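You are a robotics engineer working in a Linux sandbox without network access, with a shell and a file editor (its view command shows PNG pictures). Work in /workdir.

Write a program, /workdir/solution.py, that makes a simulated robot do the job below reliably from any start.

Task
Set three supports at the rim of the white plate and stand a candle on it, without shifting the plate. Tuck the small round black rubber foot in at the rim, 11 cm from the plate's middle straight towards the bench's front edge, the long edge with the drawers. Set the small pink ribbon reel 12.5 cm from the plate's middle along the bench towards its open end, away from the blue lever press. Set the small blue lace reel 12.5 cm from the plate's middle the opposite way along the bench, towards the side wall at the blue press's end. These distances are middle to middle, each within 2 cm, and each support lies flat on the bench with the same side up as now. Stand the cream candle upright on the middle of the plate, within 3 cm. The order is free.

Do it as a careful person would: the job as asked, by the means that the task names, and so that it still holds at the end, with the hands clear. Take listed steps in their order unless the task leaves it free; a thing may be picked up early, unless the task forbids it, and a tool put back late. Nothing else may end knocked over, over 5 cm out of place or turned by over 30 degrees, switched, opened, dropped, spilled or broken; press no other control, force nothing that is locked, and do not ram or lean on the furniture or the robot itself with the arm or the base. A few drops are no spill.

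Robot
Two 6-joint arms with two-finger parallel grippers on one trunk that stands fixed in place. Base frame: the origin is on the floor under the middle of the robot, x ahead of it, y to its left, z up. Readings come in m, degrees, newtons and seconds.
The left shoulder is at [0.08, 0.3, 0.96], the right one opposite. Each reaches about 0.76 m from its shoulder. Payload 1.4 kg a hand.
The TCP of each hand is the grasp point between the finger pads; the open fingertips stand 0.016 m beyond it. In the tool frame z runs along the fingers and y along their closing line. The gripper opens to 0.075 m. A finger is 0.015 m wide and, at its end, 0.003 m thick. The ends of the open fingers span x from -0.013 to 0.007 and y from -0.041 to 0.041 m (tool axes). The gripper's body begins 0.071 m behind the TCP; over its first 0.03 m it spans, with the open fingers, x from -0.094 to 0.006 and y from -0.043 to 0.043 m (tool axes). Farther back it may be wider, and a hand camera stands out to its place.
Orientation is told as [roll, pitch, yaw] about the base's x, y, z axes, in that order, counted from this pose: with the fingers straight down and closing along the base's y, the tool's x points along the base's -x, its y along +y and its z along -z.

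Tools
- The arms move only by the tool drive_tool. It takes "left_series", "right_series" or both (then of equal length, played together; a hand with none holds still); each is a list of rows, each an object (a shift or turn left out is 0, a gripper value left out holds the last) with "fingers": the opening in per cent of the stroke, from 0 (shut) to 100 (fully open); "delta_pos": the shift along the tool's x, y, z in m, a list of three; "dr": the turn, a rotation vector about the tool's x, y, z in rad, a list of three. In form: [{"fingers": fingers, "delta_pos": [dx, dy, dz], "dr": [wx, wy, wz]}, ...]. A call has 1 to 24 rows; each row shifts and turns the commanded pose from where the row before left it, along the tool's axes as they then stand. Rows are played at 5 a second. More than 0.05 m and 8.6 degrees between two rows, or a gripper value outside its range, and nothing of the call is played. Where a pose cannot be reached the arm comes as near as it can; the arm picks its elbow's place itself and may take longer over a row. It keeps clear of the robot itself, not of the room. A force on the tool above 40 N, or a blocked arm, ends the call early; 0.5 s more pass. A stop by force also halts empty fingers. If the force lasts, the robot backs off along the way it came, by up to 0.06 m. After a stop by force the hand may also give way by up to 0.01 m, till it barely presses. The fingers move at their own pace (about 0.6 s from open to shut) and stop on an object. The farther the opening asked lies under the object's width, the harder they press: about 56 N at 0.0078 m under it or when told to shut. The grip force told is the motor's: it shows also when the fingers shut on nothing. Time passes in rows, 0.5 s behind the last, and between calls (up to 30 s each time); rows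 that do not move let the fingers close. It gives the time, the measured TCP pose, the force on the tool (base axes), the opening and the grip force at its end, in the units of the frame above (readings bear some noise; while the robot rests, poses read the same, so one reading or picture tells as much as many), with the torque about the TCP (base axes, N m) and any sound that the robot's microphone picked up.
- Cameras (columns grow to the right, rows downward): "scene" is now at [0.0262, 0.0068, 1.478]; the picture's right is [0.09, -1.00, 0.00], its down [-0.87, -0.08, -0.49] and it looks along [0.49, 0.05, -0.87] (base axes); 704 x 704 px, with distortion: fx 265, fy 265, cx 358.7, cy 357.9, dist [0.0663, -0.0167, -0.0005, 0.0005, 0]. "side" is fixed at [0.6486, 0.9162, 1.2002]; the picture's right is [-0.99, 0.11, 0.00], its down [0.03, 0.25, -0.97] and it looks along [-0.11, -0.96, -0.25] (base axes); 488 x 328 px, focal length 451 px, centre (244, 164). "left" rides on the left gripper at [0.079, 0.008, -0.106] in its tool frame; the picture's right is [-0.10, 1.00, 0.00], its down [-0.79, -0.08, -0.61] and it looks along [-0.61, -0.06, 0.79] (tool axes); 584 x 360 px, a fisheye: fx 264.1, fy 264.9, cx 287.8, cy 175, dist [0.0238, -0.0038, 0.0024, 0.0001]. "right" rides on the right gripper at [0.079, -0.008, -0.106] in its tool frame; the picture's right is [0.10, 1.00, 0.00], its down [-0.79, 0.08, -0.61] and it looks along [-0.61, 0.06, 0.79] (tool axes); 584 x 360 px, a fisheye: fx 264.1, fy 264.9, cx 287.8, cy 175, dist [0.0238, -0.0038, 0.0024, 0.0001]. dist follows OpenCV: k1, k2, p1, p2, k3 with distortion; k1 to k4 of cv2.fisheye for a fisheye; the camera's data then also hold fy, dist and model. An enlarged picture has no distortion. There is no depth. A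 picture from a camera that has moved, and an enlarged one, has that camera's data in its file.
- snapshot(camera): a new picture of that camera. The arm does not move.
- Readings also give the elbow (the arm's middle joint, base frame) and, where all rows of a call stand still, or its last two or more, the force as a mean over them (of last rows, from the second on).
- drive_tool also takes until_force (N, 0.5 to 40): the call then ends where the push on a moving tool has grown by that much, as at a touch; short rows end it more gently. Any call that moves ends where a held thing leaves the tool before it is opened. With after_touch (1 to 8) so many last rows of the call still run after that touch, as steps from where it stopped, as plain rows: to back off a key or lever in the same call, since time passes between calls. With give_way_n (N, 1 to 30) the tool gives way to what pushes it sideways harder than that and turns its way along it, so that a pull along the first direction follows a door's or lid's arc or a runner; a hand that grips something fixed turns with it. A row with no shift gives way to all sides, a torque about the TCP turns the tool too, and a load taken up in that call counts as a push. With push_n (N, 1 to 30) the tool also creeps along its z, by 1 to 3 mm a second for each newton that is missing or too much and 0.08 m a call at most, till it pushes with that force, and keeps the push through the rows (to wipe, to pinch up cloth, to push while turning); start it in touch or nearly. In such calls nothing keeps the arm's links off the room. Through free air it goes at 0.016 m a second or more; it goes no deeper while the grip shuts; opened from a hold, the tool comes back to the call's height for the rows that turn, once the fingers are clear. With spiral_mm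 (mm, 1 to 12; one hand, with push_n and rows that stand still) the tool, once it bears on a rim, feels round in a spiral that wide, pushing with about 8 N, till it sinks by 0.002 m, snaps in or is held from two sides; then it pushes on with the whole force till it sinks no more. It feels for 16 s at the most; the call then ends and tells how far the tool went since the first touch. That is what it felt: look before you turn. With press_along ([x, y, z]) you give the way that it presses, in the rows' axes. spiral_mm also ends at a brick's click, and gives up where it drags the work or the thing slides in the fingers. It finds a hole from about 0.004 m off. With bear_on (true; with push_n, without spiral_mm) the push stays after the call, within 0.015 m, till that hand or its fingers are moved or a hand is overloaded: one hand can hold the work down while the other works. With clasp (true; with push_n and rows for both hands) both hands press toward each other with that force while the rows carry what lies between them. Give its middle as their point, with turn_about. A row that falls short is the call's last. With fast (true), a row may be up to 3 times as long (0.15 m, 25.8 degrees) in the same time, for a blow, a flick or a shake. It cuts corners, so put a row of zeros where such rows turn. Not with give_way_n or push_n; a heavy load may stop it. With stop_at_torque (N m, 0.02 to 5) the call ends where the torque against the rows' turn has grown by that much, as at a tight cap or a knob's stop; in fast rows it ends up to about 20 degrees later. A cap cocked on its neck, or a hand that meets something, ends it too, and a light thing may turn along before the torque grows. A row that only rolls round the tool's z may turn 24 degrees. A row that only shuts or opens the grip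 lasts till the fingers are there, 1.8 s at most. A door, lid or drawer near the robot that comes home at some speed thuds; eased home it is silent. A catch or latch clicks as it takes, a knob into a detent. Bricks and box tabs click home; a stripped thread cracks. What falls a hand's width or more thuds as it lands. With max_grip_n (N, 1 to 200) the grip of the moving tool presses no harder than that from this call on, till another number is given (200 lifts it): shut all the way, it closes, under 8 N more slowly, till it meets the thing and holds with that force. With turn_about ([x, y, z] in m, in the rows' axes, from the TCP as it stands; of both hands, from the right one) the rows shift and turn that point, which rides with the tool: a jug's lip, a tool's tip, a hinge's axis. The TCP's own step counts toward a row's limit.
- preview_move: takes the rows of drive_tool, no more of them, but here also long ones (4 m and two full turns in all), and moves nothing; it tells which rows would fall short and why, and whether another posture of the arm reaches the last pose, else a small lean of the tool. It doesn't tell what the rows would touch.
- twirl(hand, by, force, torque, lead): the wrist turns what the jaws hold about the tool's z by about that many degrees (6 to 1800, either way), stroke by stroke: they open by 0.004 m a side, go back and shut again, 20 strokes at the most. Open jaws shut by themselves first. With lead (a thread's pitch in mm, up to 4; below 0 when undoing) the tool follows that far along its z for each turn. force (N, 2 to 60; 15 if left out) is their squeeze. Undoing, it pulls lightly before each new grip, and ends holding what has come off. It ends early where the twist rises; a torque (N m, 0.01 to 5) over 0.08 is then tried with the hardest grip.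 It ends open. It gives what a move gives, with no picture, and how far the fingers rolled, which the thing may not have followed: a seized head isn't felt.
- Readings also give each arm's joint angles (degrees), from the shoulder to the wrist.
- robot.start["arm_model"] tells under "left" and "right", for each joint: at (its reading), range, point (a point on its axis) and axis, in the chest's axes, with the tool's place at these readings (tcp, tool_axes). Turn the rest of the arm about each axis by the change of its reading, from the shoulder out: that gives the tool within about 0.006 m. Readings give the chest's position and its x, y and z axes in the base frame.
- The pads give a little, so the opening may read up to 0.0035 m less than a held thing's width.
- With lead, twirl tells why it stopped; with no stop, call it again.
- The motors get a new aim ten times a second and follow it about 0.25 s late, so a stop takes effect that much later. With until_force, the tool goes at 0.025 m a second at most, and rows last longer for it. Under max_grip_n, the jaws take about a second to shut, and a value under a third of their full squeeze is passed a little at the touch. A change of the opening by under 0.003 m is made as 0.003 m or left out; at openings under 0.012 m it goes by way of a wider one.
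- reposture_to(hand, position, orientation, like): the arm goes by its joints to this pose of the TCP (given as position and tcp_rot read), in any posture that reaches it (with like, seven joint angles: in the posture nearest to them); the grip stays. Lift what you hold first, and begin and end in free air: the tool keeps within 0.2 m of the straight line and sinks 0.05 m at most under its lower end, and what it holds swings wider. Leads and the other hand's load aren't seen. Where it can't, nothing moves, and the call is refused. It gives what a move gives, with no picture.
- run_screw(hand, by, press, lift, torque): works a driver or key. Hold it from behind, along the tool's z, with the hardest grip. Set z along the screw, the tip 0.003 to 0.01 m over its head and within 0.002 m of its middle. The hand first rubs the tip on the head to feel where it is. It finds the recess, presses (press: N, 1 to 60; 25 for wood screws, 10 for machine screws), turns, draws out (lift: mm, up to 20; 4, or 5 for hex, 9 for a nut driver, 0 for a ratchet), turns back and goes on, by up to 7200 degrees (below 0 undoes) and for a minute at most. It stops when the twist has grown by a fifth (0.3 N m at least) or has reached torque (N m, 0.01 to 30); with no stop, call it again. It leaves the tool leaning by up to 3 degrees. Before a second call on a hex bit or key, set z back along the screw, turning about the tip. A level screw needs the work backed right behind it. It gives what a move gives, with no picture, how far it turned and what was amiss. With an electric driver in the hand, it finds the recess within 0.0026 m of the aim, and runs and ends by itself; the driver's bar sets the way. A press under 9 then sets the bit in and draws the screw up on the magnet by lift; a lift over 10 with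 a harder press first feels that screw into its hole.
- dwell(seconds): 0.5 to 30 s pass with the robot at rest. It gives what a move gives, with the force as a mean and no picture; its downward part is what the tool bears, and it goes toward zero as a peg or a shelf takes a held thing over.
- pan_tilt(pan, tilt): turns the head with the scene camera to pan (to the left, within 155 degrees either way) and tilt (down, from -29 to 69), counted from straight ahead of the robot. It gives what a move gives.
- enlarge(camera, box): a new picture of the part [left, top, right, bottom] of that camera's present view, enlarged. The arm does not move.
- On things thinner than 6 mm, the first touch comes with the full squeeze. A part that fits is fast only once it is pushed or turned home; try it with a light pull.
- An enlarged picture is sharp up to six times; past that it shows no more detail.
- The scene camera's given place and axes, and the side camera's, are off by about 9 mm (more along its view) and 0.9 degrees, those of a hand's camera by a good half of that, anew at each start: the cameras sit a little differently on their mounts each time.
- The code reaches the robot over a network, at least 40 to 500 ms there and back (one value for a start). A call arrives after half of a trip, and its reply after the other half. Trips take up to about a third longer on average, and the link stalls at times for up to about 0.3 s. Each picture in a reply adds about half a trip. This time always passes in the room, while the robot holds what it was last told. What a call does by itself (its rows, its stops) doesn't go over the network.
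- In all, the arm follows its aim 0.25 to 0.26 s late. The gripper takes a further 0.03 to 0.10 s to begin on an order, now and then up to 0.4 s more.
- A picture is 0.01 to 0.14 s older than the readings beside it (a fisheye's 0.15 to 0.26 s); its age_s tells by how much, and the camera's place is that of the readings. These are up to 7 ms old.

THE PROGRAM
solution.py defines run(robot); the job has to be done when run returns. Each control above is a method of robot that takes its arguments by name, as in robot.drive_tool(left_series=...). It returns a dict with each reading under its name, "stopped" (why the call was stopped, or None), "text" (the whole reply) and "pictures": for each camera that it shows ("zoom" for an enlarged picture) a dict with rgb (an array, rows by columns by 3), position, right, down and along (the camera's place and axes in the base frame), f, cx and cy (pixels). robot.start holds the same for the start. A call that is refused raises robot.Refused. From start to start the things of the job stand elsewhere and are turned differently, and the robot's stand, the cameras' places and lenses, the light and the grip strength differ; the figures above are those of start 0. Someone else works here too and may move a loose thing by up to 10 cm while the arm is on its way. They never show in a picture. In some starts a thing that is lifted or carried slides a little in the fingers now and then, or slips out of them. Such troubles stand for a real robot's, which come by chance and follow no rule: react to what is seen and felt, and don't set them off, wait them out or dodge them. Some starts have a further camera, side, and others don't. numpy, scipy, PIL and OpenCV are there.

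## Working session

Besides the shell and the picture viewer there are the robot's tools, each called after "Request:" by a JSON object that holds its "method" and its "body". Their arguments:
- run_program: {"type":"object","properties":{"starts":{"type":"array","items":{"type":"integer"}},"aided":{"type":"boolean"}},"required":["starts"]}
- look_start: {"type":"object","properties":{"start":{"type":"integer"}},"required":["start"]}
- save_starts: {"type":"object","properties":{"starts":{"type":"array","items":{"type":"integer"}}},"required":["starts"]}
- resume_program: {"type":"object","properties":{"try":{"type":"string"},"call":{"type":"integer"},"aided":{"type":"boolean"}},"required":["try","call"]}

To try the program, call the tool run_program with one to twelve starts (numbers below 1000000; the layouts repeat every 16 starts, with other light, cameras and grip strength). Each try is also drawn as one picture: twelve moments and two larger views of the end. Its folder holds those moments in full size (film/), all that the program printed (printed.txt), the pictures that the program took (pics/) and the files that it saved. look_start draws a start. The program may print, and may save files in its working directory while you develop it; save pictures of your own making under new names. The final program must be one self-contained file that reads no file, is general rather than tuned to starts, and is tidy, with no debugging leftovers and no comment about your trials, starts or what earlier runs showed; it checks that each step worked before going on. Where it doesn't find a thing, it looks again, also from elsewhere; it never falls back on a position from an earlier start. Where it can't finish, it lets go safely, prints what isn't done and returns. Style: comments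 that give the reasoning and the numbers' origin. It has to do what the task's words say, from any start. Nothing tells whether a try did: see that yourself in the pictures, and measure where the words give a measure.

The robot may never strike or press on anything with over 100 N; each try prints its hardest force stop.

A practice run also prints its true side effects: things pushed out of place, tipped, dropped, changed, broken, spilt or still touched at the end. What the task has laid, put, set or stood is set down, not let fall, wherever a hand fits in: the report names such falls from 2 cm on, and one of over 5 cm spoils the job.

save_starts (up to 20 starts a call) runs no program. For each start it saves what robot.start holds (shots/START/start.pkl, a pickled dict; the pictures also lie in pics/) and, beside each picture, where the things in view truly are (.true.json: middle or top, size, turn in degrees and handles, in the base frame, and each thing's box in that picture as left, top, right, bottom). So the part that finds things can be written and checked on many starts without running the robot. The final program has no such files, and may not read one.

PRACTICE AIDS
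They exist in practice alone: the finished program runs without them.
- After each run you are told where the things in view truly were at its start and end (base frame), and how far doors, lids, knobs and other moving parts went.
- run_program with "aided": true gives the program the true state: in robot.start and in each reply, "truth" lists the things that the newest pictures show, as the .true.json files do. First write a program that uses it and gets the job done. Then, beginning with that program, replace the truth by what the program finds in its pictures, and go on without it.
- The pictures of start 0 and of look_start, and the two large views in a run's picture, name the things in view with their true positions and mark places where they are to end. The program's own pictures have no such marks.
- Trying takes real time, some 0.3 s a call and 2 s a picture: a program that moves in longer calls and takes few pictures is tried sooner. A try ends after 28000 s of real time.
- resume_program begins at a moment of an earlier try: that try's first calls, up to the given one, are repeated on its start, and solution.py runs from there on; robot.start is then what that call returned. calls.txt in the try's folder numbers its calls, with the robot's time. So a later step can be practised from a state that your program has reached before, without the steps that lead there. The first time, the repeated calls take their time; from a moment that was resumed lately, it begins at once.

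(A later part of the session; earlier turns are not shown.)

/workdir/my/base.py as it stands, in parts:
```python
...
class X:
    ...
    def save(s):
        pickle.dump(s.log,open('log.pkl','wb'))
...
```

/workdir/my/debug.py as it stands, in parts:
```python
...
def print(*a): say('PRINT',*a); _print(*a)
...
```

View /workdir/my/ends_018.png

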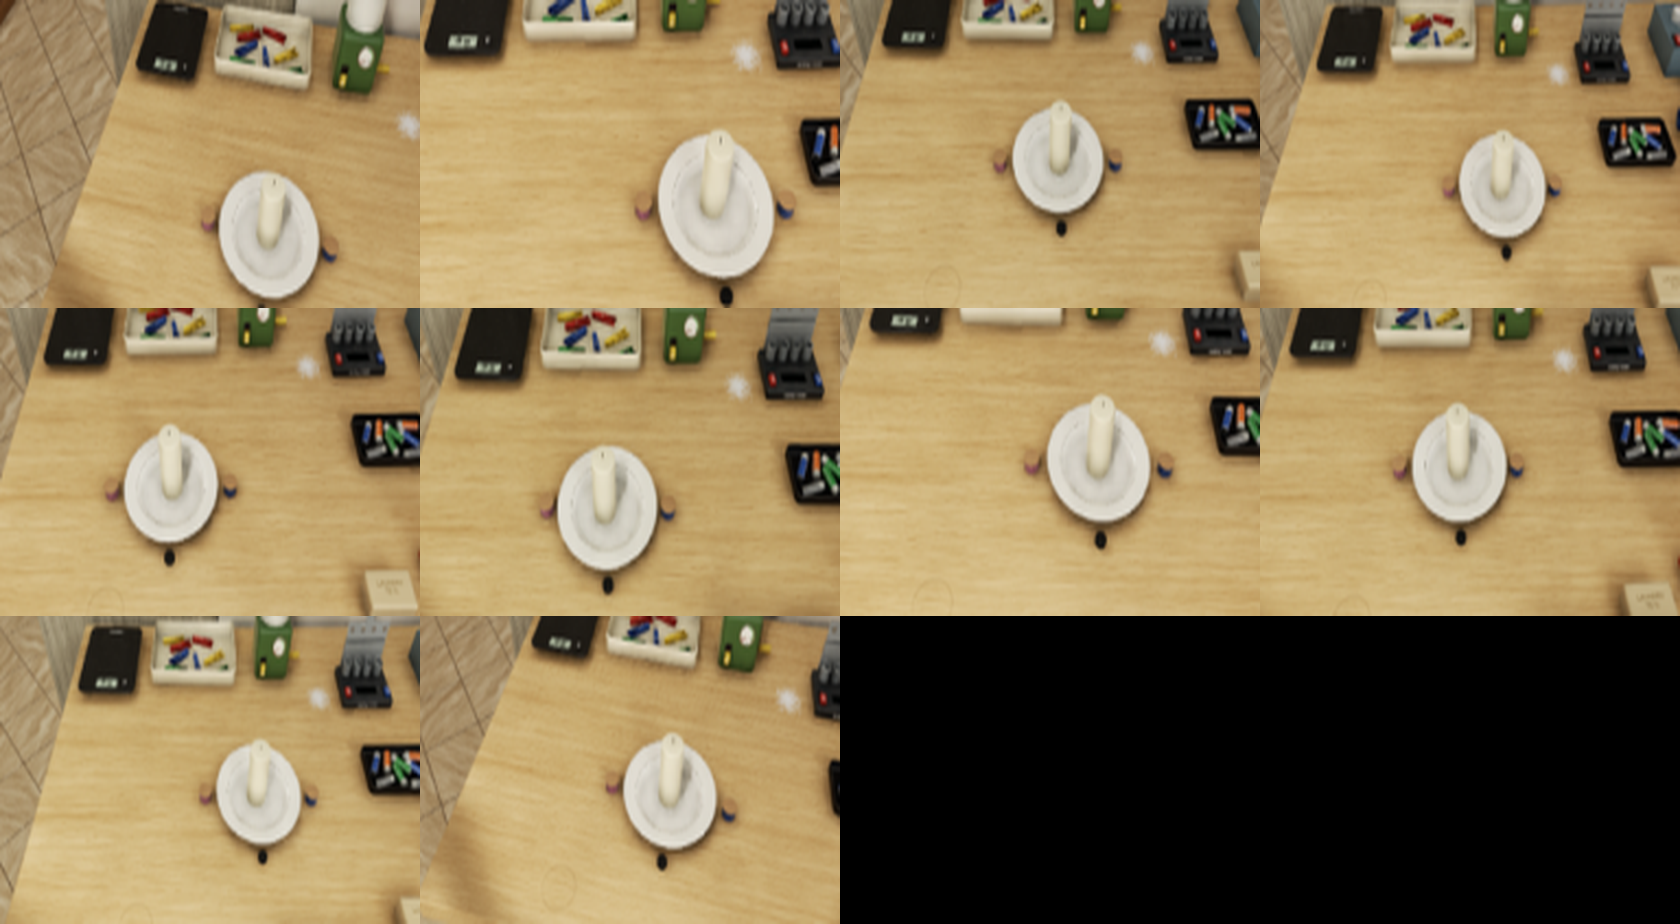

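Request:
{"method": "run_program", "body": {"starts": [65,66,67,68,70,77,81,82,83,84,86,93], "aided": false}}

```text
start 65: the program ran to its end; ended at 326 s after 246 calls; force stops 0; side effects: none; picture: runs/019_start65/film.png
truly, at the start (base frame, m): rubber foot middle [0.547, -0.262, 0.864], turned 175.0 degrees; bench front edge top [0.455, -0.332, 0.86], turned -90.0 degrees; ribbon reel middle [0.515, 0.384, 0.87], turned 44.0 degrees; bench top top [0.855, -0.332, 0.86], turned -90.0 degrees; lace reel middle [0.514, -0.215, 0.87], turned 44.0 degrees; candle middle [0.539, 0.259, 0.91], turned 32.0 degrees; plate middle [0.618, -0.012, 0.872], turned -90.0 degrees; laundry soap bar middle [0.41, -0.391, 0.877], turned -90.0 degrees; middle bench drawer middle [0.522, -0.332, 0.722], slid to 0.0 (shut 0.0, open 0.328); battery tester contact arm middle [0.468, -0.496, 0.956], turned to 95.0 degrees (shut 0.0, open 95.0); left bench drawer middle [0.522, 0.174, 0.721], slid to 0.0 (shut 0.0, open 0.328); battery tester middle [0.453, -0.531, 0.902], turned -90.0 degrees; battery tester test button middle [0.438, -0.551, 0.877], slid to -0.0 (shut 0.0, open 0.002); rechargeable battery middle [0.663, -0.406, 0.871], turned 17.0 degrees; rechargeable battery middle [0.676, -0.448, 0.871], turned -76.0 degrees; rechargeable battery middle [0.702, -0.396, 0.871], turned 62.0 degrees
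truly, at the end (base frame, m): rubber foot middle [0.495, -0.014, 0.864], turned 172.0 degrees; bench front edge top [0.455, -0.332, 0.86], turned -90.0 degrees; ribbon reel middle [0.617, 0.123, 0.87], turned -33.0 degrees; bench top top [0.855, -0.332, 0.86], turned -90.0 degrees; lace reel middle [0.618, -0.149, 0.87], turned 101.0 degrees; candle middle [0.621, -0.009, 0.915], turned 8.0 degrees; plate middle [0.618, -0.012, 0.872], turned -90.0 degrees; battery tester contact arm middle [0.468, -0.496, 0.956], turned to 95.0 degrees (shut 0.0, open 95.0); battery tester test button middle [0.438, -0.551, 0.877], slid to -0.0 (shut 0.0, open 0.002); battery tester middle [0.453, -0.531, 0.902], turned -90.0 degrees; laundry soap bar middle [0.41, -0.391, 0.877], turned -90.0 degrees; checked tea towel middle [0.472, -0.852, 0.861], its own corners [[0.349, -0.726, 0.861], [0.345, -0.965, 0.861], [0.586, -0.972, 0.861], [0.591, -0.733, 0.861]], 100% lying open; rolled socks middle [0.636, -0.62, 0.883]; rechargeable battery middle [0.658, -0.49, 0.871], turned -174.0 degrees; press stud middle [0.64, -0.758, 0.866], turned -90.0 degrees; rechargeable battery middle [0.676, -0.448, 0.871], turned -76.0 degrees
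truly, parts that move: middle bench drawer slides from 0 (shut) to 328 (open) mm: 0 at the start, 0 to 0 on the way, 0 at the end; battery tester contact arm turns from 0 (shut) to 95 (open) degrees: 95 at the start, 95 to 95 on the way, 95 at the end; left bench drawer slides from 0 (shut) to 328 (open) mm: 0 at the start, 0 to 0 on the way, 0 at the end; battery tester test button slides from 0 (shut) to 2 (open) mm: -0 at the start, -0 to -0 on the way, -0 at the end; kitchen scale tare button slides from 0 (shut) to 2 (open) mm: -0 at the start, -0 to -0 on the way, -0 at the end; wind-up lantern power switch slides from 0 (shut) to 12 (open) mm: -0 at the start, -0 to -0 on the way, -0 at the end; clothes peg jaw turns from 0 (shut) to 17 (open) degrees: -0 at the start, -0 to -0 on the way, -0 at the end

start 66: the program ran to its end; ended at 310 s after 276 calls; force stops 0; side effects: none; picture: runs/019_start66/film.png
truly, at the start (base frame, m): rubber foot middle [0.547, -0.365, 0.864], turned 90.0 degrees; bench front edge top [0.505, -0.332, 0.86], turned -90.0 degrees; ribbon reel middle [0.442, 0.273, 0.87], turned 168.0 degrees; bench top top [0.905, -0.332, 0.86], turned -90.0 degrees; lace reel middle [0.407, -0.152, 0.87], turned 50.0 degrees; candle middle [0.493, 0.368, 0.91], turned -170.0 degrees; plate middle [0.665, -0.051, 0.872], turned -90.0 degrees; battery tester test button middle [0.488, -0.555, 0.877], slid to -0.0 (shut 0.0, open 0.002); battery tester middle [0.503, -0.535, 0.902], turned -90.0 degrees; laundry soap bar middle [0.46, -0.395, 0.877], turned -90.0 degrees; battery tester contact arm middle [0.518, -0.5, 0.956], turned to 95.0 degrees (shut 0.0, open 95.0); left bench drawer middle [0.572, 0.174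, 0.721], slid to 0.0 (shut 0.0, open 0.328); middle bench drawer middle [0.572, -0.332, 0.722], slid to 0.0 (shut 0.0, open 0.328); rolled socks middle [0.686, -0.62, 0.883]; checked tea towel middle [0.522, -0.852, 0.861], its own corners [[0.399, -0.726, 0.861], [0.395, -0.965, 0.861], [0.636, -0.972, 0.861], [0.641, -0.733, 0.861]], 100% lying open; rechargeable battery middle [0.708, -0.49, 0.871], turned -174.0 degrees
truly, at the end (base frame, m): rubber foot middle [0.542, -0.048, 0.864], turned 160.0 degrees; bench front edge top [0.505, -0.332, 0.86], turned -90.0 degrees; ribbon reel middle [0.666, 0.083, 0.87], turned 126.0 degrees; bench top top [0.905, -0.332, 0.86], turned -90.0 degrees; lace reel middle [0.66, -0.181, 0.87], turned 43.0 degrees; candle middle [0.668, -0.049, 0.915], turned 117.0 degrees; plate middle [0.665, -0.051, 0.872], turned -90.0 degrees; battery tester contact arm middle [0.518, -0.5, 0.956], turned to 95.0 degrees (shut 0.0, open 95.0); battery tester test button middle [0.488, -0.555, 0.877], slid to -0.0 (shut 0.0, open 0.002); battery tester middle [0.503, -0.535, 0.902], turned -90.0 degrees; laundry soap bar middle [0.46, -0.395, 0.877], turned -90.0 degrees; checked tea towel middle [0.522, -0.852, 0.861], its own corners [[0.399, -0.726, 0.861], [0.395, -0.965, 0.861], [0.636, -0.972, 0.861], [0.641, -0.733, 0.861]], 100% lying open; rolled socks middle [0.686, -0.62, 0.883]
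truly, parts that move: battery tester test button slides from 0 (shut) to 2 (open) mm: -0 at the start, -0 to -0 on the way, -0 at the end; battery tester contact arm turns from 0 (shut) to 95 (open) degrees: 95 at the start, 95 to 95 on the way, 95 at the end; left bench drawer slides from 0 (shut) to 328 (open) mm: 0 at the start, 0 to 0 on the way, 0 at the end; middle bench drawer slides from 0 (shut) to 328 (open) mm: 0 at the start, 0 to 0 on the way, 0 at the end; kitchen scale tare button slides from 0 (shut) to 2 (open) mm: -0 at the start, -0 to -0 on the way, -0 at the end; wind-up lantern power switch slides from 0 (shut) to 12 (open) mm: -0 at the start, -0 to -0 on the way, -0 at the end; clothes peg jaw turns from 0 (shut) to 17 (open) degrees: -0 at the start, -0 to -0 on the way, -0 at the end
Setback: the ribbon reel is not where it was.

start 67: the program ran to its end; ended at 298 s after 262 calls; force stops 0; side effects: none; picture: runs/019_start67/film.png
truly, at the start (base frame, m): rubber foot middle [0.564, -0.333, 0.864], turned 141.0 degrees; bench front edge top [0.505, -0.182, 0.86], turned -90.0 degrees; ribbon reel middle [0.412, 0.37, 0.87], turned -99.0 degrees; bench top top [0.905, -0.182, 0.86], turned -90.0 degrees; lace reel middle [0.495, -0.118, 0.87], turned 23.0 degrees; candle middle [0.484, 0.456, 0.91], turned 158.0 degrees; plate middle [0.677, 0.104, 0.872], turned -90.0 degrees; battery tester middle [0.503, -0.495, 0.902], turned -90.0 degrees; laundry soap bar middle [0.46, -0.355, 0.877], turned -90.0 degrees; battery tester contact arm middle [0.518, -0.46, 0.956], turned to 95.0 degrees (shut 0.0, open 95.0); left bench drawer middle [0.572, 0.324, 0.721], slid to 0.0 (shut 0.0, open 0.328); checked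 tea towel middle [0.522, -0.702, 0.861], its own corners [[0.399, -0.576, 0.861], [0.395, -0.815, 0.861], [0.636, -0.822, 0.861], [0.641, -0.583, 0.861]], 100% lying open; rolled socks middle [0.686, -0.47, 0.883]; right bench drawer middle [0.572, -0.689, 0.721], slid to 0.0 (shut 0.0, open 0.328); rechargeable battery middle [0.708, -0.34, 0.871], turned -174.0 degrees; press stud middle [0.69, -0.672, 0.866], turned -90.0 degrees
truly, at the end (base frame, m): rubber foot middle [0.558, 0.101, 0.864], turned -146.0 degrees; bench front edge top [0.505, -0.182, 0.86], turned -90.0 degrees; ribbon reel middle [0.676, 0.237, 0.87], turned 164.0 degrees; bench top top [0.905, -0.182, 0.86], turned -90.0 degrees; lace reel middle [0.68, -0.035, 0.87], turned 23.0 degrees; candle middle [0.675, 0.104, 0.915], turned 121.0 degrees; plate middle [0.677, 0.104, 0.872], turned -90.0 degrees; battery tester test button middle [0.488, -0.515, 0.877], slid to -0.0 (shut 0.0, open 0.002); battery tester contact arm middle [0.518, -0.46, 0.956], turned to 95.0 degrees (shut 0.0, open 95.0); battery tester middle [0.503, -0.495, 0.902], turned -90.0 degrees; checked tea towel middle [0.522, -0.702, 0.861], its own corners [[0.399, -0.576, 0.861], [0.395, -0.815, 0.861], [0.636, -0.822, 0.861], [0.641, -0.583, 0.861]], 100% lying open; laundry soap bar middle [0.46, -0.355, 0.877], turned -90.0 degrees; curtain rings drawer middle [0.07, -0.884, 1.019], slid to 0.0 (shut 0.0, open 0.117); thimbles drawer middle [0.07, -0.884, 1.103], slid to 0.0 (shut 0.0, open 0.117); grey thread drawer middle [0.07, -0.884, 1.187], slid to 0.0 (shut 0.0, open 0.117); toggles drawer middle [-0.03, -0.884, 1.019], slid to 0.0 (shut 0.0, open 0.117)
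truly, parts that move: battery tester contact arm turns from 0 (shut) to 95 (open) degrees: 95 at the start, 95 to 95 on the way, 95 at the end; left bench drawer slides from 0 (shut) to 328 (open) mm: 0 at the start, 0 to 0 on the way, 0 at the end; right bench drawer slides from 0 (shut) to 328 (open) mm: 0 at the start, 0 to 0 on the way, 0 at the end; curtain rings drawer slides from 0 (shut) to 117 (open) mm: 0 at the start, 0 to 0 on the way, 0 at the end; thimbles drawer slides from 0 (shut) to 117 (open) mm: 0 at the start, 0 to 0 on the way, 0 at the end; toggles drawer slides from 0 (shut) to 117 (open) mm: 0 at the start, 0 to 0 on the way, 0 at the end; chalk drawer slides from 0 (shut) to 117 (open) mm: 0 at the start, 0 to 0 on the way, 0 at the end; battery tester test button slides from 0 (shut) to 2 (open) mm: -0 at the start, -0 to -0 on the way, -0 at the end

start 68: the program ran to its end; ended at 281 s after 251 calls; force stops 0; side effects: none; picture: runs/019_start68/film.png
truly, at the start (base frame, m): rubber foot middle [0.481, -0.308, 0.864], turned 112.0 degrees; bench front edge top [0.405, -0.282, 0.86], turned -90.0 degrees; ribbon reel middle [0.524, 0.35, 0.87], turned 141.0 degrees; bench top top [0.805, -0.282, 0.86], turned -90.0 degrees; lace reel middle [0.337, -0.239, 0.87], turned -97.0 degrees; candle middle [0.512, 0.277, 0.91], turned -40.0 degrees; plate middle [0.549, -0.087, 0.872], turned -90.0 degrees; battery tester test button middle [0.388, -0.543, 0.877], slid to -0.0 (shut 0.0, open 0.002); battery tester middle [0.403, -0.523, 0.902], turned -90.0 degrees; battery tester contact arm middle [0.418, -0.488, 0.956], turned to 95.0 degrees (shut 0.0, open 95.0); laundry soap bar middle [0.36, -0.383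, 0.877], turned -90.0 degrees; left bench drawer middle [0.472, 0.224, 0.721], slid to 0.0 (shut 0.0, open 0.328); rolled socks middle [0.586, -0.57, 0.883]; checked tea towel middle [0.422, -0.802, 0.861], its own corners [[0.299, -0.676, 0.861], [0.295, -0.915, 0.861], [0.536, -0.922, 0.861], [0.541, -0.683, 0.861]], 100% lying open; rechargeable battery middle [0.608, -0.44, 0.871], turned -174.0 degrees; right bench drawer middle [0.472, -0.789, 0.721], slid to 0.0 (shut 0.0, open 0.328)
truly, at the end (base frame, m): rubber foot middle [0.429, -0.089, 0.864], turned 134.0 degrees; bench front edge top [0.405, -0.282, 0.86], turned -90.0 degrees; ribbon reel middle [0.547, 0.044, 0.87], turned 75.0 degrees; bench top top [0.805, -0.282, 0.86], turned -90.0 degrees; lace reel middle [0.549, -0.219, 0.87], turned 6.0 degrees; candle middle [0.549, -0.085, 0.915], turned -81.0 degrees; plate middle [0.549, -0.087, 0.872], turned -90.0 degrees; battery tester contact arm middle [0.418, -0.488, 0.956], turned to 95.0 degrees (shut 0.0, open 95.0); battery tester test button middle [0.388, -0.543, 0.877], slid to -0.0 (shut 0.0, open 0.002); battery tester middle [0.403, -0.523, 0.902], turned -90.0 degrees; laundry soap bar middle [0.36, -0.383, 0.877], turned -90.0 degrees; checked tea towel middle [0.422, -0.802, 0.861], its own corners [[0.299, -0.676, 0.861], [0.295, -0.915, 0.861], [0.536, -0.922, 0.861], [0.541, -0.683, 0.861]], 100% lying open; rolled socks middle [0.586, -0.57, 0.883]; press stud middle [0.59, -0.708, 0.866], turned -90.0 degrees; press stud middle [0.597, -0.74, 0.866], turned -90.0 degrees; rechargeable battery middle [0.608, -0.44, 0.871], turned -174.0 degrees
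truly, parts that move: battery tester test button slides from 0 (shut) to 2 (open) mm: -0 at the start, -0 to -0 on the way, -0 at the end; battery tester contact arm turns from 0 (shut) to 95 (open) degrees: 95 at the start, 95 to 95 on the way, 95 at the end; left bench drawer slides from 0 (shut) to 328 (open) mm: 0 at the start, 0 to 0 on the way, 0 at the end; right bench drawer slides from 0 (shut) to 328 (open) mm: 0 at the start, 0 to 0 on the way, 0 at the end; middle bench drawer slides from 0 (shut) to 328 (open) mm: 0 at the start, 0 to 0 on the way, 0 at the end; kitchen scale tare button slides from 0 (shut) to 2 (open) mm: -0 at the start, -0 to -0 on the way, -0 at the end; clothes peg jaw turns from 0 (shut) to 17 (open) degrees: -0 at the start, -0 to -0 on the way, -0 at the end; clothes peg jaw turns from 0 (shut) to 17 (open) degrees: -0 at the start, -0 to -0 on the way, -0 at the end

start 70: the program ran to its end; ended at 280 s after 261 calls; force stops 0; side effects: none; picture: runs/019_start70/film.png
truly, at the start (base frame, m): rubber foot middle [0.524, -0.375, 0.864], turned 156.0 degrees; bench front edge top [0.455, -0.432, 0.86], turned -90.0 degrees; ribbon reel middle [0.427, 0.227, 0.87], turned 46.0 degrees; bench top top [0.855, -0.432, 0.86], turned -90.0 degrees; lace reel middle [0.438, -0.333, 0.87], turned 122.0 degrees; candle middle [0.506, 0.34, 0.91], turned -120.0 degrees; plate middle [0.615, -0.054, 0.872], turned -90.0 degrees; laundry soap bar middle [0.41, -0.52, 0.877], turned -90.0 degrees; battery tester contact arm middle [0.468, -0.625, 0.956], turned to 95.0 degrees (shut 0.0, open 95.0); battery tester middle [0.453, -0.66, 0.902], turned -90.0 degrees; middle bench drawer middle [0.522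, -0.432, 0.722], slid to 0.0 (shut 0.0, open 0.328); rechargeable battery middle [0.658, -0.59, 0.871], turned -174.0 degrees; left bench drawer middle [0.522, 0.074, 0.721], slid to 0.0 (shut 0.0, open 0.328); rechargeable battery middle [0.663, -0.506, 0.871], turned 17.0 degrees; rechargeable battery middle [0.676, -0.548, 0.871], turned -76.0 degrees; rolled socks middle [0.636, -0.72, 0.883]
truly, at the end (base frame, m): rubber foot middle [0.496, -0.056, 0.864], turned 170.0 degrees; bench front edge top [0.455, -0.432, 0.86], turned -90.0 degrees; ribbon reel middle [0.614, 0.077, 0.87], turned -35.0 degrees; bench top top [0.855, -0.432, 0.86], turned -90.0 degrees; lace reel middle [0.615, -0.188, 0.87], turned 170.0 degrees; candle middle [0.616, -0.055, 0.915], turned -148.0 degrees; plate middle [0.615, -0.054, 0.872], turned -90.0 degrees; laundry soap bar middle [0.41, -0.52, 0.877], turned -90.0 degrees; battery tester contact arm middle [0.468, -0.625, 0.956], turned to 95.0 degrees (shut 0.0, open 95.0); battery tester test button middle [0.438, -0.68, 0.877], slid to -0.0 (shut 0.0, open 0.002); battery tester middle [0.453, -0.66, 0.902], turned -90.0 degrees; rolled socks middle [0.636, -0.72, 0.883]; rechargeable battery middle [0.658, -0.59, 0.871], turned -174.0 degrees; middle bench drawer middle [0.522, -0.432, 0.722], slid to 0.0 (shut 0.0, open 0.328)
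truly, parts that move: battery tester contact arm turns from 0 (shut) to 95 (open) degrees: 95 at the start, 95 to 95 on the way, 95 at the end; middle bench drawer slides from 0 (shut) to 328 (open) mm: 0 at the start, 0 to 0 on the way, 0 at the end; left bench drawer slides from 0 (shut) to 328 (open) mm: 0 at the start, 0 to 0 on the way, 0 at the end; battery tester test button slides from 0 (shut) to 2 (open) mm: -0 at the start, -0 to -0 on the way, -0 at the end; kitchen scale tare button slides from 0 (shut) to 2 (open) mm: -0 at the start, -0 to -0 on the way, -0 at the end; clothes peg jaw turns from 0 (shut) to 17 (open) degrees: -0 at the start, -0 to -0 on the way, -0 at the end; wind-up lantern power switch slides from 0 (shut) to 12 (open) mm: -0 at the start, -0 to -0 on the way, -0 at the end; battery charger power switch slides from 0 (shut) to 12 (open) mm: 0 at the start, 0 to 0 on the way, 0 at the end

start 77: the simulator could not run this start; take another

start 81: the program ran to its end; ended at 303 s after 278 calls; force stops 0; side effects: none; picture: runs/019_start81/film.png
truly, at the start (base frame, m): rubber foot middle [0.547, -0.262, 0.864], turned 175.0 degrees; bench front edge top [0.455, -0.332, 0.86], turned -90.0 degrees; ribbon reel middle [0.515, 0.384, 0.87], turned 44.0 degrees; bench top top [0.855, -0.332, 0.86], turned -90.0 degrees; lace reel middle [0.514, -0.215, 0.87], turned 44.0 degrees; candle middle [0.539, 0.259, 0.91], turned 32.0 degrees; plate middle [0.618, -0.012, 0.872], turned -90.0 degrees; laundry soap bar middle [0.41, -0.391, 0.877], turned -90.0 degrees; middle bench drawer middle [0.522, -0.332, 0.722], slid to 0.0 (shut 0.0, open 0.328); battery tester contact arm middle [0.468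, -0.496, 0.956], turned to 95.0 degrees (shut 0.0, open 95.0); battery tester middle [0.453, -0.531, 0.902], turned -90.0 degrees; left bench drawer middle [0.522, 0.174, 0.721], slid to 0.0 (shut 0.0, open 0.328); battery tester test button middle [0.438, -0.551, 0.877], slid to -0.0 (shut 0.0, open 0.002); rechargeable battery middle [0.663, -0.406, 0.871], turned 17.0 degrees; rechargeable battery middle [0.702, -0.396, 0.871], turned 62.0 degrees; rechargeable battery middle [0.658, -0.49, 0.871], turned -174.0 degrees
truly, at the end (base frame, m): rubber foot middle [0.495, -0.012, 0.864], turned 171.0 degrees; bench front edge top [0.455, -0.332, 0.86], turned -90.0 degrees; ribbon reel middle [0.617, 0.124, 0.87], turned -31.0 degrees; bench top top [0.855, -0.332, 0.86], turned -90.0 degrees; lace reel middle [0.621, -0.149, 0.87], turned 102.0 degrees; candle middle [0.619, -0.013, 0.915], turned 8.0 degrees; plate middle [0.618, -0.012, 0.872], turned -90.0 degrees; battery tester contact arm middle [0.468, -0.496, 0.956], turned to 95.0 degrees (shut 0.0, open 95.0); battery tester test button middle [0.438, -0.551, 0.877], slid to -0.0 (shut 0.0, open 0.002); battery tester middle [0.453, -0.531, 0.902], turned -90.0 degrees; laundry soap bar middle [0.41, -0.391, 0.877], turned -90.0 degrees; checked tea towel middle [0.472, -0.852, 0.861], its own corners [[0.349, -0.726, 0.861], [0.345, -0.965, 0.861], [0.586, -0.972, 0.861], [0.591, -0.733, 0.861]], 100% lying open; rolled socks middle [0.636, -0.62, 0.883]; rechargeable battery middle [0.658, -0.49, 0.871], turned -174.0 degrees
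truly, parts that move: middle bench drawer slides from 0 (shut) to 328 (open) mm: 0 at the start, 0 to 0 on the way, 0 at the end; battery tester contact arm turns from 0 (shut) to 95 (open) degrees: 95 at the start, 95 to 95 on the way, 95 at the end; left bench drawer slides from 0 (shut) to 328 (open) mm: 0 at the start, 0 to 0 on the way, 0 at the end; battery tester test button slides from 0 (shut) to 2 (open) mm: -0 at the start, -0 to -0 on the way, -0 at the end; wind-up lantern power switch slides from 0 (shut) to 12 (open) mm: -0 at the start, -0 to -0 on the way, -0 at the end; kitchen scale tare button slides from 0 (shut) to 2 (open) mm: -0 at the start, -0 to -0 on the way, -0 at the end; clothes peg jaw turns from 0 (shut) to 17 (open) degrees: -0 at the start, -0 to -0 on the way, -0 at the end; wind-up lantern crank turns from 0 (shut) to 360 (open) degrees: -0 at the start, -0 to -0 on the way, -0 at the end
Setback: the lace reel is not where it was.

start 82: the program ran to its end; ended at 278 s after 265 calls; force stops 0; side effects: none; picture: runs/019_start82/film.png
truly, at the start (base frame, m): rubber foot middle [0.547, -0.365, 0.864], turned 90.0 degrees; bench front edge top [0.505, -0.332, 0.86], turned -90.0 degrees; ribbon reel middle [0.442, 0.273, 0.87], turned 168.0 degrees; bench top top [0.905, -0.332, 0.86], turned -90.0 degrees; lace reel middle [0.407, -0.152, 0.87], turned 50.0 degrees; candle middle [0.493, 0.368, 0.91], turned -170.0 degrees; plate middle [0.665, -0.051, 0.872], turned -90.0 degrees; battery tester test button middle [0.488, -0.555, 0.877], slid to -0.0 (shut 0.0, open 0.002); battery tester middle [0.503, -0.535, 0.902], turned -90.0 degrees; laundry soap bar middle [0.46, -0.395, 0.877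], turned -90.0 degrees; battery tester contact arm middle [0.518, -0.5, 0.956], turned to 95.0 degrees (shut 0.0, open 95.0); left bench drawer middle [0.572, 0.174, 0.721], slid to 0.0 (shut 0.0, open 0.328); middle bench drawer middle [0.572, -0.332, 0.722], slid to 0.0 (shut 0.0, open 0.328); rolled socks middle [0.686, -0.62, 0.883]; checked tea towel middle [0.522, -0.852, 0.861], its own corners [[0.399, -0.726, 0.861], [0.395, -0.965, 0.861], [0.636, -0.972, 0.861], [0.641, -0.733, 0.861]], 100% lying open; rechargeable battery middle [0.708, -0.49, 0.871], turned -174.0 degrees
truly, at the end (base frame, m): rubber foot middle [0.551, -0.051, 0.864], turned 169.0 degrees; bench front edge top [0.505, -0.332, 0.86], turned -90.0 degrees; ribbon reel middle [0.667, 0.085, 0.87], turned 98.0 degrees; bench top top [0.905, -0.332, 0.86], turned -90.0 degrees; lace reel middle [0.665, -0.186, 0.87], turned 97.0 degrees; candle middle [0.664, -0.052, 0.915], turned -177.0 degrees; plate middle [0.665, -0.051, 0.872], turned -90.0 degrees; battery tester contact arm middle [0.518, -0.5, 0.956], turned to 95.0 degrees (shut 0.0, open 95.0); battery tester test button middle [0.488, -0.555, 0.877], slid to -0.0 (shut 0.0, open 0.002); battery tester middle [0.503, -0.535, 0.902], turned -90.0 degrees; laundry soap bar middle [0.46, -0.395, 0.877], turned -90.0 degrees; checked tea towel middle [0.522, -0.852, 0.861], its own corners [[0.399, -0.726, 0.861], [0.395, -0.965, 0.861], [0.636, -0.972, 0.861], [0.641, -0.733, 0.861]], 100% lying open; rolled socks middle [0.686, -0.62, 0.883]
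truly, parts that move: battery tester test button slides from 0 (shut) to 2 (open) mm: -0 at the start, -0 to -0 on the way, -0 at the end; battery tester contact arm turns from 0 (shut) to 95 (open) degrees: 95 at the start, 95 to 95 on the way, 95 at the end; left bench drawer slides from 0 (shut) to 328 (open) mm: 0 at the start, 0 to 0 on the way, 0 at the end; middle bench drawer slides from 0 (shut) to 328 (open) mm: 0 at the start, 0 to 0 on the way, 0 at the end; kitchen scale tare button slides from 0 (shut) to 2 (open) mm: -0 at the start, -0 to -0 on the way, -0 at the end; clothes peg jaw turns from 0 (shut) to 17 (open) degrees: -0 at the start, -0 to -0 on the way, -0 at the end; wind-up lantern power switch slides from 0 (shut) to 12 (open) mm: -0 at the start, -0 to -0 on the way, -0 at the end; battery charger power switch slides from 0 (shut) to 12 (open) mm: 0 at the start, 0 to 0 on the way, 0 at the end

start 83: the program ran to its end; ended at 286 s after 271 calls; force stops 0; side effects: none; picture: runs/019_start83/film.png
truly, at the start (base frame, m): rubber foot middle [0.564, -0.333, 0.864], turned 141.0 degrees; bench front edge top [0.505, -0.182, 0.86], turned -90.0 degrees; ribbon reel middle [0.412, 0.37, 0.87], turned -99.0 degrees; bench top top [0.905, -0.182, 0.86], turned -90.0 degrees; lace reel middle [0.495, -0.118, 0.87], turned 23.0 degrees; candle middle [0.484, 0.456, 0.91], turned 158.0 degrees; plate middle [0.677, 0.104, 0.872], turned -90.0 degrees; battery tester test button middle [0.488, -0.515, 0.877], slid to -0.0 (shut 0.0, open 0.002); battery tester middle [0.503, -0.495, 0.902], turned -90.0 degrees; laundry soap bar middle [0.46, -0.355, 0.877], turned -90.0 degrees; battery tester contact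 arm middle [0.518, -0.46, 0.956], turned to 95.0 degrees (shut 0.0, open 95.0); left bench drawer middle [0.572, 0.324, 0.721], slid to 0.0 (shut 0.0, open 0.328); checked tea towel middle [0.522, -0.702, 0.861], its own corners [[0.399, -0.576, 0.861], [0.395, -0.815, 0.861], [0.636, -0.822, 0.861], [0.641, -0.583, 0.861]], 100% lying open; rolled socks middle [0.686, -0.47, 0.883]; right bench drawer middle [0.572, -0.689, 0.721], slid to 0.0 (shut 0.0, open 0.328); press stud middle [0.69, -0.608, 0.866], turned -90.0 degrees
truly, at the end (base frame, m): rubber foot middle [0.554, 0.104, 0.864], turned -144.0 degrees; bench front edge top [0.505, -0.182, 0.86], turned -90.0 degrees; ribbon reel middle [0.676, 0.236, 0.87], turned -177.0 degrees; bench top top [0.905, -0.182, 0.86], turned -90.0 degrees; lace reel middle [0.677, -0.033, 0.87], turned 23.0 degrees; candle middle [0.674, 0.108, 0.915], turned 112.0 degrees; plate middle [0.677, 0.104, 0.872], turned -90.0 degrees; battery tester test button middle [0.488, -0.515, 0.877], slid to -0.0 (shut 0.0, open 0.002); battery tester contact arm middle [0.518, -0.46, 0.956], turned to 95.0 degrees (shut 0.0, open 95.0); battery tester middle [0.503, -0.495, 0.902], turned -90.0 degrees; checked tea towel middle [0.522, -0.702, 0.861], its own corners [[0.399, -0.576, 0.861], [0.395, -0.815, 0.861], [0.636, -0.822, 0.861], [0.641, -0.583, 0.861]], 100% lying open; laundry soap bar middle [0.46, -0.355, 0.877], turned -90.0 degrees; curtain rings drawer middle [0.07, -0.884, 1.019], slid to 0.0 (shut 0.0, open 0.117); thimbles drawer middle [0.07, -0.884, 1.103], slid to 0.0 (shut 0.0, open 0.117); grey thread drawer middle [0.07, -0.884, 1.187], slid to 0.0 (shut 0.0, open 0.117); white buttons drawer middle [0.07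, -0.884, 1.271], slid to 0.0 (shut 0.0, open 0.117)
truly, parts that move: battery tester test button slides from 0 (shut) to 2 (open) mm: -0 at the start, -0 to -0 on the way, -0 at the end; battery tester contact arm turns from 0 (shut) to 95 (open) degrees: 95 at the start, 95 to 95 on the way, 95 at the end; left bench drawer slides from 0 (shut) to 328 (open) mm: 0 at the start, 0 to 0 on the way, 0 at the end; right bench drawer slides from 0 (shut) to 328 (open) mm: 0 at the start, 0 to 0 on the way, 0 at the end; curtain rings drawer slides from 0 (shut) to 117 (open) mm: 0 at the start, 0 to 0 on the way, 0 at the end; thimbles drawer slides from 0 (shut) to 117 (open) mm: 0 at the start, 0 to 0 on the way, 0 at the end; grey thread drawer slides from 0 (shut) to 117 (open) mm: 0 at the start, 0 to 0 on the way, 0 at the end; toggles drawer slides from 0 (shut) to 117 (open) mm: 0 at the start, 0 to 0 on the way, 0 at the end
Setback: the ribbon reel is not where it was.

start 84: the program ran to its end; ended at 430 s after 326 calls; force stops 0; side effects: none; picture: runs/019_start84/film.png
truly, at the start (base frame, m): rubber foot middle [0.481, -0.308, 0.864], turned 112.0 degrees; bench front edge top [0.405, -0.282, 0.86], turned -90.0 degrees; ribbon reel middle [0.524, 0.35, 0.87], turned 141.0 degrees; bench top top [0.805, -0.282, 0.86], turned -90.0 degrees; lace reel middle [0.337, -0.239, 0.87], turned -97.0 degrees; candle middle [0.512, 0.277, 0.91], turned -40.0 degrees; plate middle [0.549, -0.087, 0.872], turned -90.0 degrees; battery tester test button middle [0.388, -0.543, 0.877], slid to -0.0 (shut 0.0, open 0.002); battery tester middle [0.403, -0.523, 0.902], turned -90.0 degrees; battery tester contact arm middle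 [0.418, -0.488, 0.956], turned to 95.0 degrees (shut 0.0, open 95.0); laundry soap bar middle [0.36, -0.383, 0.877], turned -90.0 degrees; left bench drawer middle [0.472, 0.224, 0.721], slid to 0.0 (shut 0.0, open 0.328); rolled socks middle [0.586, -0.57, 0.883]; checked tea towel middle [0.422, -0.802, 0.861], its own corners [[0.299, -0.676, 0.861], [0.295, -0.915, 0.861], [0.536, -0.922, 0.861], [0.541, -0.683, 0.861]], 100% lying open; rechargeable battery middle [0.608, -0.44, 0.871], turned -174.0 degrees; right bench drawer middle [0.472, -0.789, 0.721], slid to 0.0 (shut 0.0, open 0.328)
truly, at the end (base frame, m): rubber foot middle [0.429, -0.091, 0.864], turned 136.0 degrees; bench front edge top [0.405, -0.282, 0.86], turned -90.0 degrees; ribbon reel middle [0.547, 0.04, 0.87], turned 68.0 degrees; bench top top [0.805, -0.282, 0.86], turned -90.0 degrees; lace reel middle [0.549, -0.219, 0.87], turned 37.0 degrees; candle middle [0.547, -0.091, 0.915], turned -48.0 degrees; plate middle [0.549, -0.087, 0.872], turned -90.0 degrees; battery tester contact arm middle [0.418, -0.488, 0.956], turned to 95.0 degrees (shut 0.0, open 95.0); battery tester test button middle [0.388, -0.543, 0.877], slid to -0.0 (shut 0.0, open 0.002); battery tester middle [0.403, -0.523, 0.902], turned -90.0 degrees; laundry soap bar middle [0.36, -0.383, 0.877], turned -90.0 degrees; checked tea towel middle [0.422, -0.802, 0.861], its own corners [[0.299, -0.676, 0.861], [0.295, -0.915, 0.861], [0.536, -0.922, 0.861], [0.541, -0.683, 0.861]], 100% lying open; rolled socks middle [0.586, -0.57, 0.883]; press stud middle [0.59, -0.708, 0.866], turned -90.0 degrees; press stud middle [0.597, -0.74, 0.866], turned -90.0 degrees; press stud middle [0.59, -0.772, 0.866], turned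 -90.0 degrees
truly, parts that move: battery tester test button slides from 0 (shut) to 2 (open) mm: -0 at the start, -0 to -0 on the way, -0 at the end; battery tester contact arm turns from 0 (shut) to 95 (open) degrees: 95 at the start, 95 to 95 on the way, 95 at the end; left bench drawer slides from 0 (shut) to 328 (open) mm: 0 at the start, 0 to 0 on the way, 0 at the end; right bench drawer slides from 0 (shut) to 328 (open) mm: 0 at the start, 0 to 0 on the way, 0 at the end; middle bench drawer slides from 0 (shut) to 328 (open) mm: 0 at the start, 0 to 0 on the way, 0 at the end; kitchen scale tare button slides from 0 (shut) to 2 (open) mm: -0 at the start, -0 to -0 on the way, -0 at the end; wind-up lantern power switch slides from 0 (shut) to 12 (open) mm: -0 at the start, -0 to -0 on the way, -0 at the end
Setback: stopped in row 7 (left hand): the held thing left the tool; the commanded pose is now the measured one.
Setback: the candle is not where it was.
Setback: the lace reel is not where it was.

start 86: the program ran to its end; ended at 327 s after 280 calls; force stops 0; side effects: none; picture: runs/019_start86/film.png
truly, at the start (base frame, m): rubber foot middle [0.524, -0.375, 0.864], turned 156.0 degrees; bench front edge top [0.455, -0.432, 0.86], turned -90.0 degrees; ribbon reel middle [0.427, 0.227, 0.87], turned 46.0 degrees; bench top top [0.855, -0.432, 0.86], turned -90.0 degrees; lace reel middle [0.438, -0.333, 0.87], turned 122.0 degrees; candle middle [0.506, 0.34, 0.91], turned -120.0 degrees; plate middle [0.615, -0.054, 0.872], turned -90.0 degrees; laundry soap bar middle [0.41, -0.52, 0.877], turned -90.0 degrees; battery tester contact arm middle [0.468, -0.625, 0.956], turned to 95.0 degrees (shut 0.0,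 open 95.0); battery tester middle [0.453, -0.66, 0.902], turned -90.0 degrees; middle bench drawer middle [0.522, -0.432, 0.722], slid to 0.0 (shut 0.0, open 0.328); rechargeable battery middle [0.658, -0.59, 0.871], turned -174.0 degrees; left bench drawer middle [0.522, 0.074, 0.721], slid to 0.0 (shut 0.0, open 0.328); rechargeable battery middle [0.663, -0.506, 0.871], turned 17.0 degrees; rechargeable battery middle [0.676, -0.548, 0.871], turned -76.0 degrees; rolled socks middle [0.636, -0.72, 0.883]
truly, at the end (base frame, m): rubber foot middle [0.491, -0.056, 0.864], turned 162.0 degrees; bench front edge top [0.455, -0.432, 0.86], turned -90.0 degrees; ribbon reel middle [0.618, 0.079, 0.87], turned -18.0 degrees; bench top top [0.855, -0.432, 0.86], turned -90.0 degrees; lace reel middle [0.613, -0.185, 0.87], turned 171.0 degrees; candle middle [0.616, -0.049, 0.915], turned -174.0 degrees; plate middle [0.615, -0.054, 0.872], turned -90.0 degrees; battery tester contact arm middle [0.468, -0.625, 0.956], turned to 95.0 degrees (shut 0.0, open 95.0); laundry soap bar middle [0.41, -0.52, 0.877], turned -90.0 degrees; battery tester test button middle [0.438, -0.68, 0.877], slid to -0.0 (shut 0.0, open 0.002); battery tester middle [0.453, -0.66, 0.902], turned -90.0 degrees; rolled socks middle [0.636, -0.72, 0.883]; rechargeable battery middle [0.658, -0.59, 0.871], turned -174.0 degrees; middle bench drawer middle [0.522, -0.432, 0.722], slid to 0.0 (shut 0.0, open 0.328); rechargeable battery middle [0.663, -0.506, 0.871], turned 17.0 degrees; rechargeable battery middle [0.676, -0.548, 0.871], turned -76.0 degrees
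truly, parts that move: battery tester contact arm turns from 0 (shut) to 95 (open) degrees: 95 at the start, 95 to 95 on the way, 95 at the end; middle bench drawer slides from 0 (shut) to 328 (open) mm: 0 at the start, 0 to 0 on the way, 0 at the end; left bench drawer slides from 0 (shut) to 328 (open) mm: 0 at the start, 0 to 0 on the way, 0 at the end; battery tester test button slides from 0 (shut) to 2 (open) mm: -0 at the start, -0 to -0 on the way, -0 at the end; kitchen scale tare button slides from 0 (shut) to 2 (open) mm: -0 at the start, -0 to -0 on the way, -0 at the end; clothes peg jaw turns from 0 (shut) to 17 (open) degrees: -0 at the start, -0 to -0 on the way, -0 at the end; clothes peg jaw turns from 0 (shut) to 17 (open) degrees: -0 at the start, -0 to -0 on the way, -0 at the end; clothes peg jaw turns from 0 (shut) to 17 (open) degrees: -0 at the start, -0 to -0 on the way, -0 at the end
Setback: the ribbon reel is not where it was.

start 93: the simulator could not run this start; take another
```

```bash
cd /workdir && md5sum solution.py runs/019_start84/solution.py && python3 - <<'E'
import numpy as np, glob
from PIL import Image
T={65:((.618,-.012),(.495,-.014),(.617,.123),(.618,-.149),(.621,-.009)),
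66:((.665,-.051),(.542,-.048),(.666,.083),(.66,-.181),(.668,-.049)),
67:((.677,.104),(.558,.101),(.676,.237),(.68,-.035),(.675,.104)),
68:((.549,-.087),(.429,-.089),(.547,.044),(.549,-.219),(.549,-.085)),
70:((.615,-.054),(.496,-.056),(.614,.077),(.615,-.188),(.616,-.055)),
81:((.618,-.012),(.495,-.012),(.617,.124),(.621,-.149),(.619,-.013)),
82:((.665,-.051),(.551,-.051),(.667,.085),(.665,-.186),(.664,-.052)),
83:((.677,.104),(.554,.104),(.676,.236),(.677,-.033),(.674,.108)),
84:((.549,-.087),(.429,-.091),(.547,.04),(.549,-.219),(.547,-.091)),
86:((.615,-.054),(.491,-.056),(.618,.079),(.613,-.185),(.616,-.049))}
off=np.array([(-.11,0),(0,.125),(0,-.125),(0,0)])
tiles=[]
for s,v in T.items():
    v=np.array(v); print(s,'foot/ribbon/lace/candle mm:',np.round(1000*np.linalg.norm(v[1:]-v[0]-off,axis=1),1))
    im=Image.open(sorted(glob.glob(f'runs/019_start{s}/film/*.png'))[-1]).convert('RGB'); w,h=im.size
    tiles.append(im.crop((int(w*.34),int(h*.38),int(w*.68),int(h*.63))).resize((408,300),Image.LANCZOS))
M=Image.new('RGB',(408*4,300*3))
for i,t in enumerate(tiles): M.paste(t,(408*(i%4),300*(i//4)))
M.save('my/ends_019.png')
E
grep -n -i -B6 -A6 "left the tool" runs/019_start84/calls.txt | cut -c1-200 | head -40; ls runs/019_start84/film
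```

```text
db3eecb4e85da86f3df148502f9effd4  solution.py
db3eecb4e85da86f3df148502f9effd4  runs/019_start84/solution.py
65 foot/ribbon/lace/candle mm: [13.2 10.  12.   4.2]
66 foot/ribbon/lace/candle mm: [13.3  9.1  7.1  3.6]
67 foot/ribbon/lace/candle mm: [ 9.5  8.1 14.3  2. ]
68 foot/ribbon/lace/candle mm: [10.2  6.3  7.   2. ]
70 foot/ribbon/lace/candle mm: [9.2 6.1 9.  1.4]
81 foot/ribbon/lace/candle mm: [13.  11.  12.4  1.4]
82 foot/ribbon/lace/candle mm: [ 4.  11.2 10.   1.4]
83 foot/ribbon/lace/candle mm: [13.   7.1 12.   5. ]
84 foot/ribbon/lace/candle mm: [10.8  2.8  7.   4.5]
86 foot/ribbon/lace/candle mm: [14.1  8.5  6.3  5.1]
00_0s.png
01_35s.png
02_86s.png
03_115s.png
04_169s.png
05_221s.png
06_266s.png
07_333s.png
08_367s.png
09_397s.png
10_405s.png
11_430s.png
```

View /workdir/runs/019_start84/film.png

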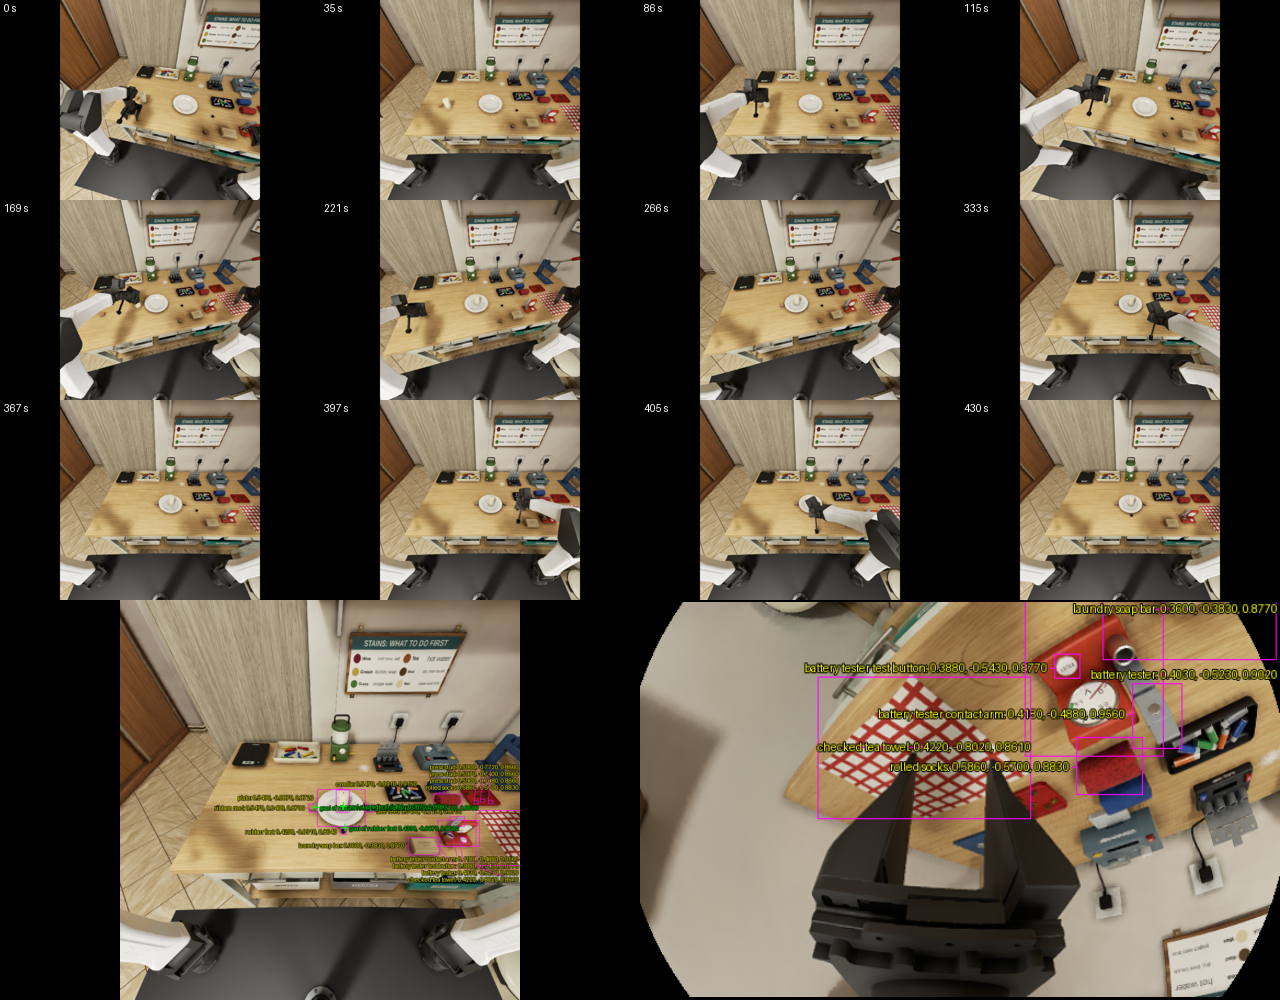

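```bash
cd /workdir && awk 'NR>=45 && NR<=100' runs/019_start84/calls.txt | cut -c1-110; ls runs/019_start84/pics | grep -v json | awk 'NR>=20 && NR<=60' | tr '\n' ' '
```

```text
45 66.2 s drive_tool
46 66.5 s snapshot
47 68.6 s drive_tool
48 69.6 s drive_tool
49 69.8 s snapshot
50 71.8 s drive_tool
51 72.7 s drive_tool
52 73.7 s drive_tool
53 73.9 s snapshot
54 75.1 s drive_tool
55 76.0 s drive_tool
56 77.1 s drive_tool
57 80.3 s drive_tool
58 81.2 s drive_tool
59 82.4 s drive_tool
60 83.3 s drive_tool
61 84.3 s drive_tool
62 85.6 s drive_tool
63 86.6 s drive_tool
64 86.8 s snapshot
65 87.3 s snapshot
66 90.5 s drive_tool
67 92.0 s drive_tool
68 93.0 s drive_tool
69 93.9 s drive_tool
70 95.7 s drive_tool
71 96.6 s drive_tool
72 100.0 s drive_tool
73 101.4 s pan_tilt
74 101.6 s snapshot
75 102.1 s enlarge
76 102.5 s enlarge
77 102.9 s enlarge
78 107.3 s drive_tool
79 111.9 s drive_tool
80 112.1 s snapshot
81 114.9 s drive_tool
82 116.0 s drive_tool
83 116.3 s snapshot
84 118.0 s drive_tool
85 118.9 s drive_tool
86 119.9 s drive_tool
87 121.7 s drive_tool
88 122.6 s drive_tool
89 125.6 s drive_tool
90 127.1 s pan_tilt
91 127.4 s snapshot
92 127.9 s enlarge
93 128.2 s enlarge
94 128.6 s enlarge
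95 132.7 s drive_tool
96 137.3 s drive_tool
97 137.5 s snapshot
98 140.4 s drive_tool
99 141.4 s drive_tool
100 142.3 s drive_tool
047_zoom.png 053_left.png 055_left.png 059_left.png 064_left.png 077_left.png 078_scene.png 089_scene.png 090_zoom.png 091_zoom.png 092_zoom.png 096_left.png 100_left.png 109_scene.png 110_zoom.png 111_zoom.png 112_zoom.png 116_left.png 120_left.png 125_left.png 128_left.png 137_left.png 138_scene.png 142_left.png 143_scene.png 146_left.png 147_scene.png 151_left.png 152_scene.png 172_scene.png 173_zoom.png 174_zoom.png 175_zoom.png 178_left.png 184_zoom.png 188_zoom.png 193_zoom.png 205_scene.png 208_scene.png 210_scene.png 212_scene.png 
```

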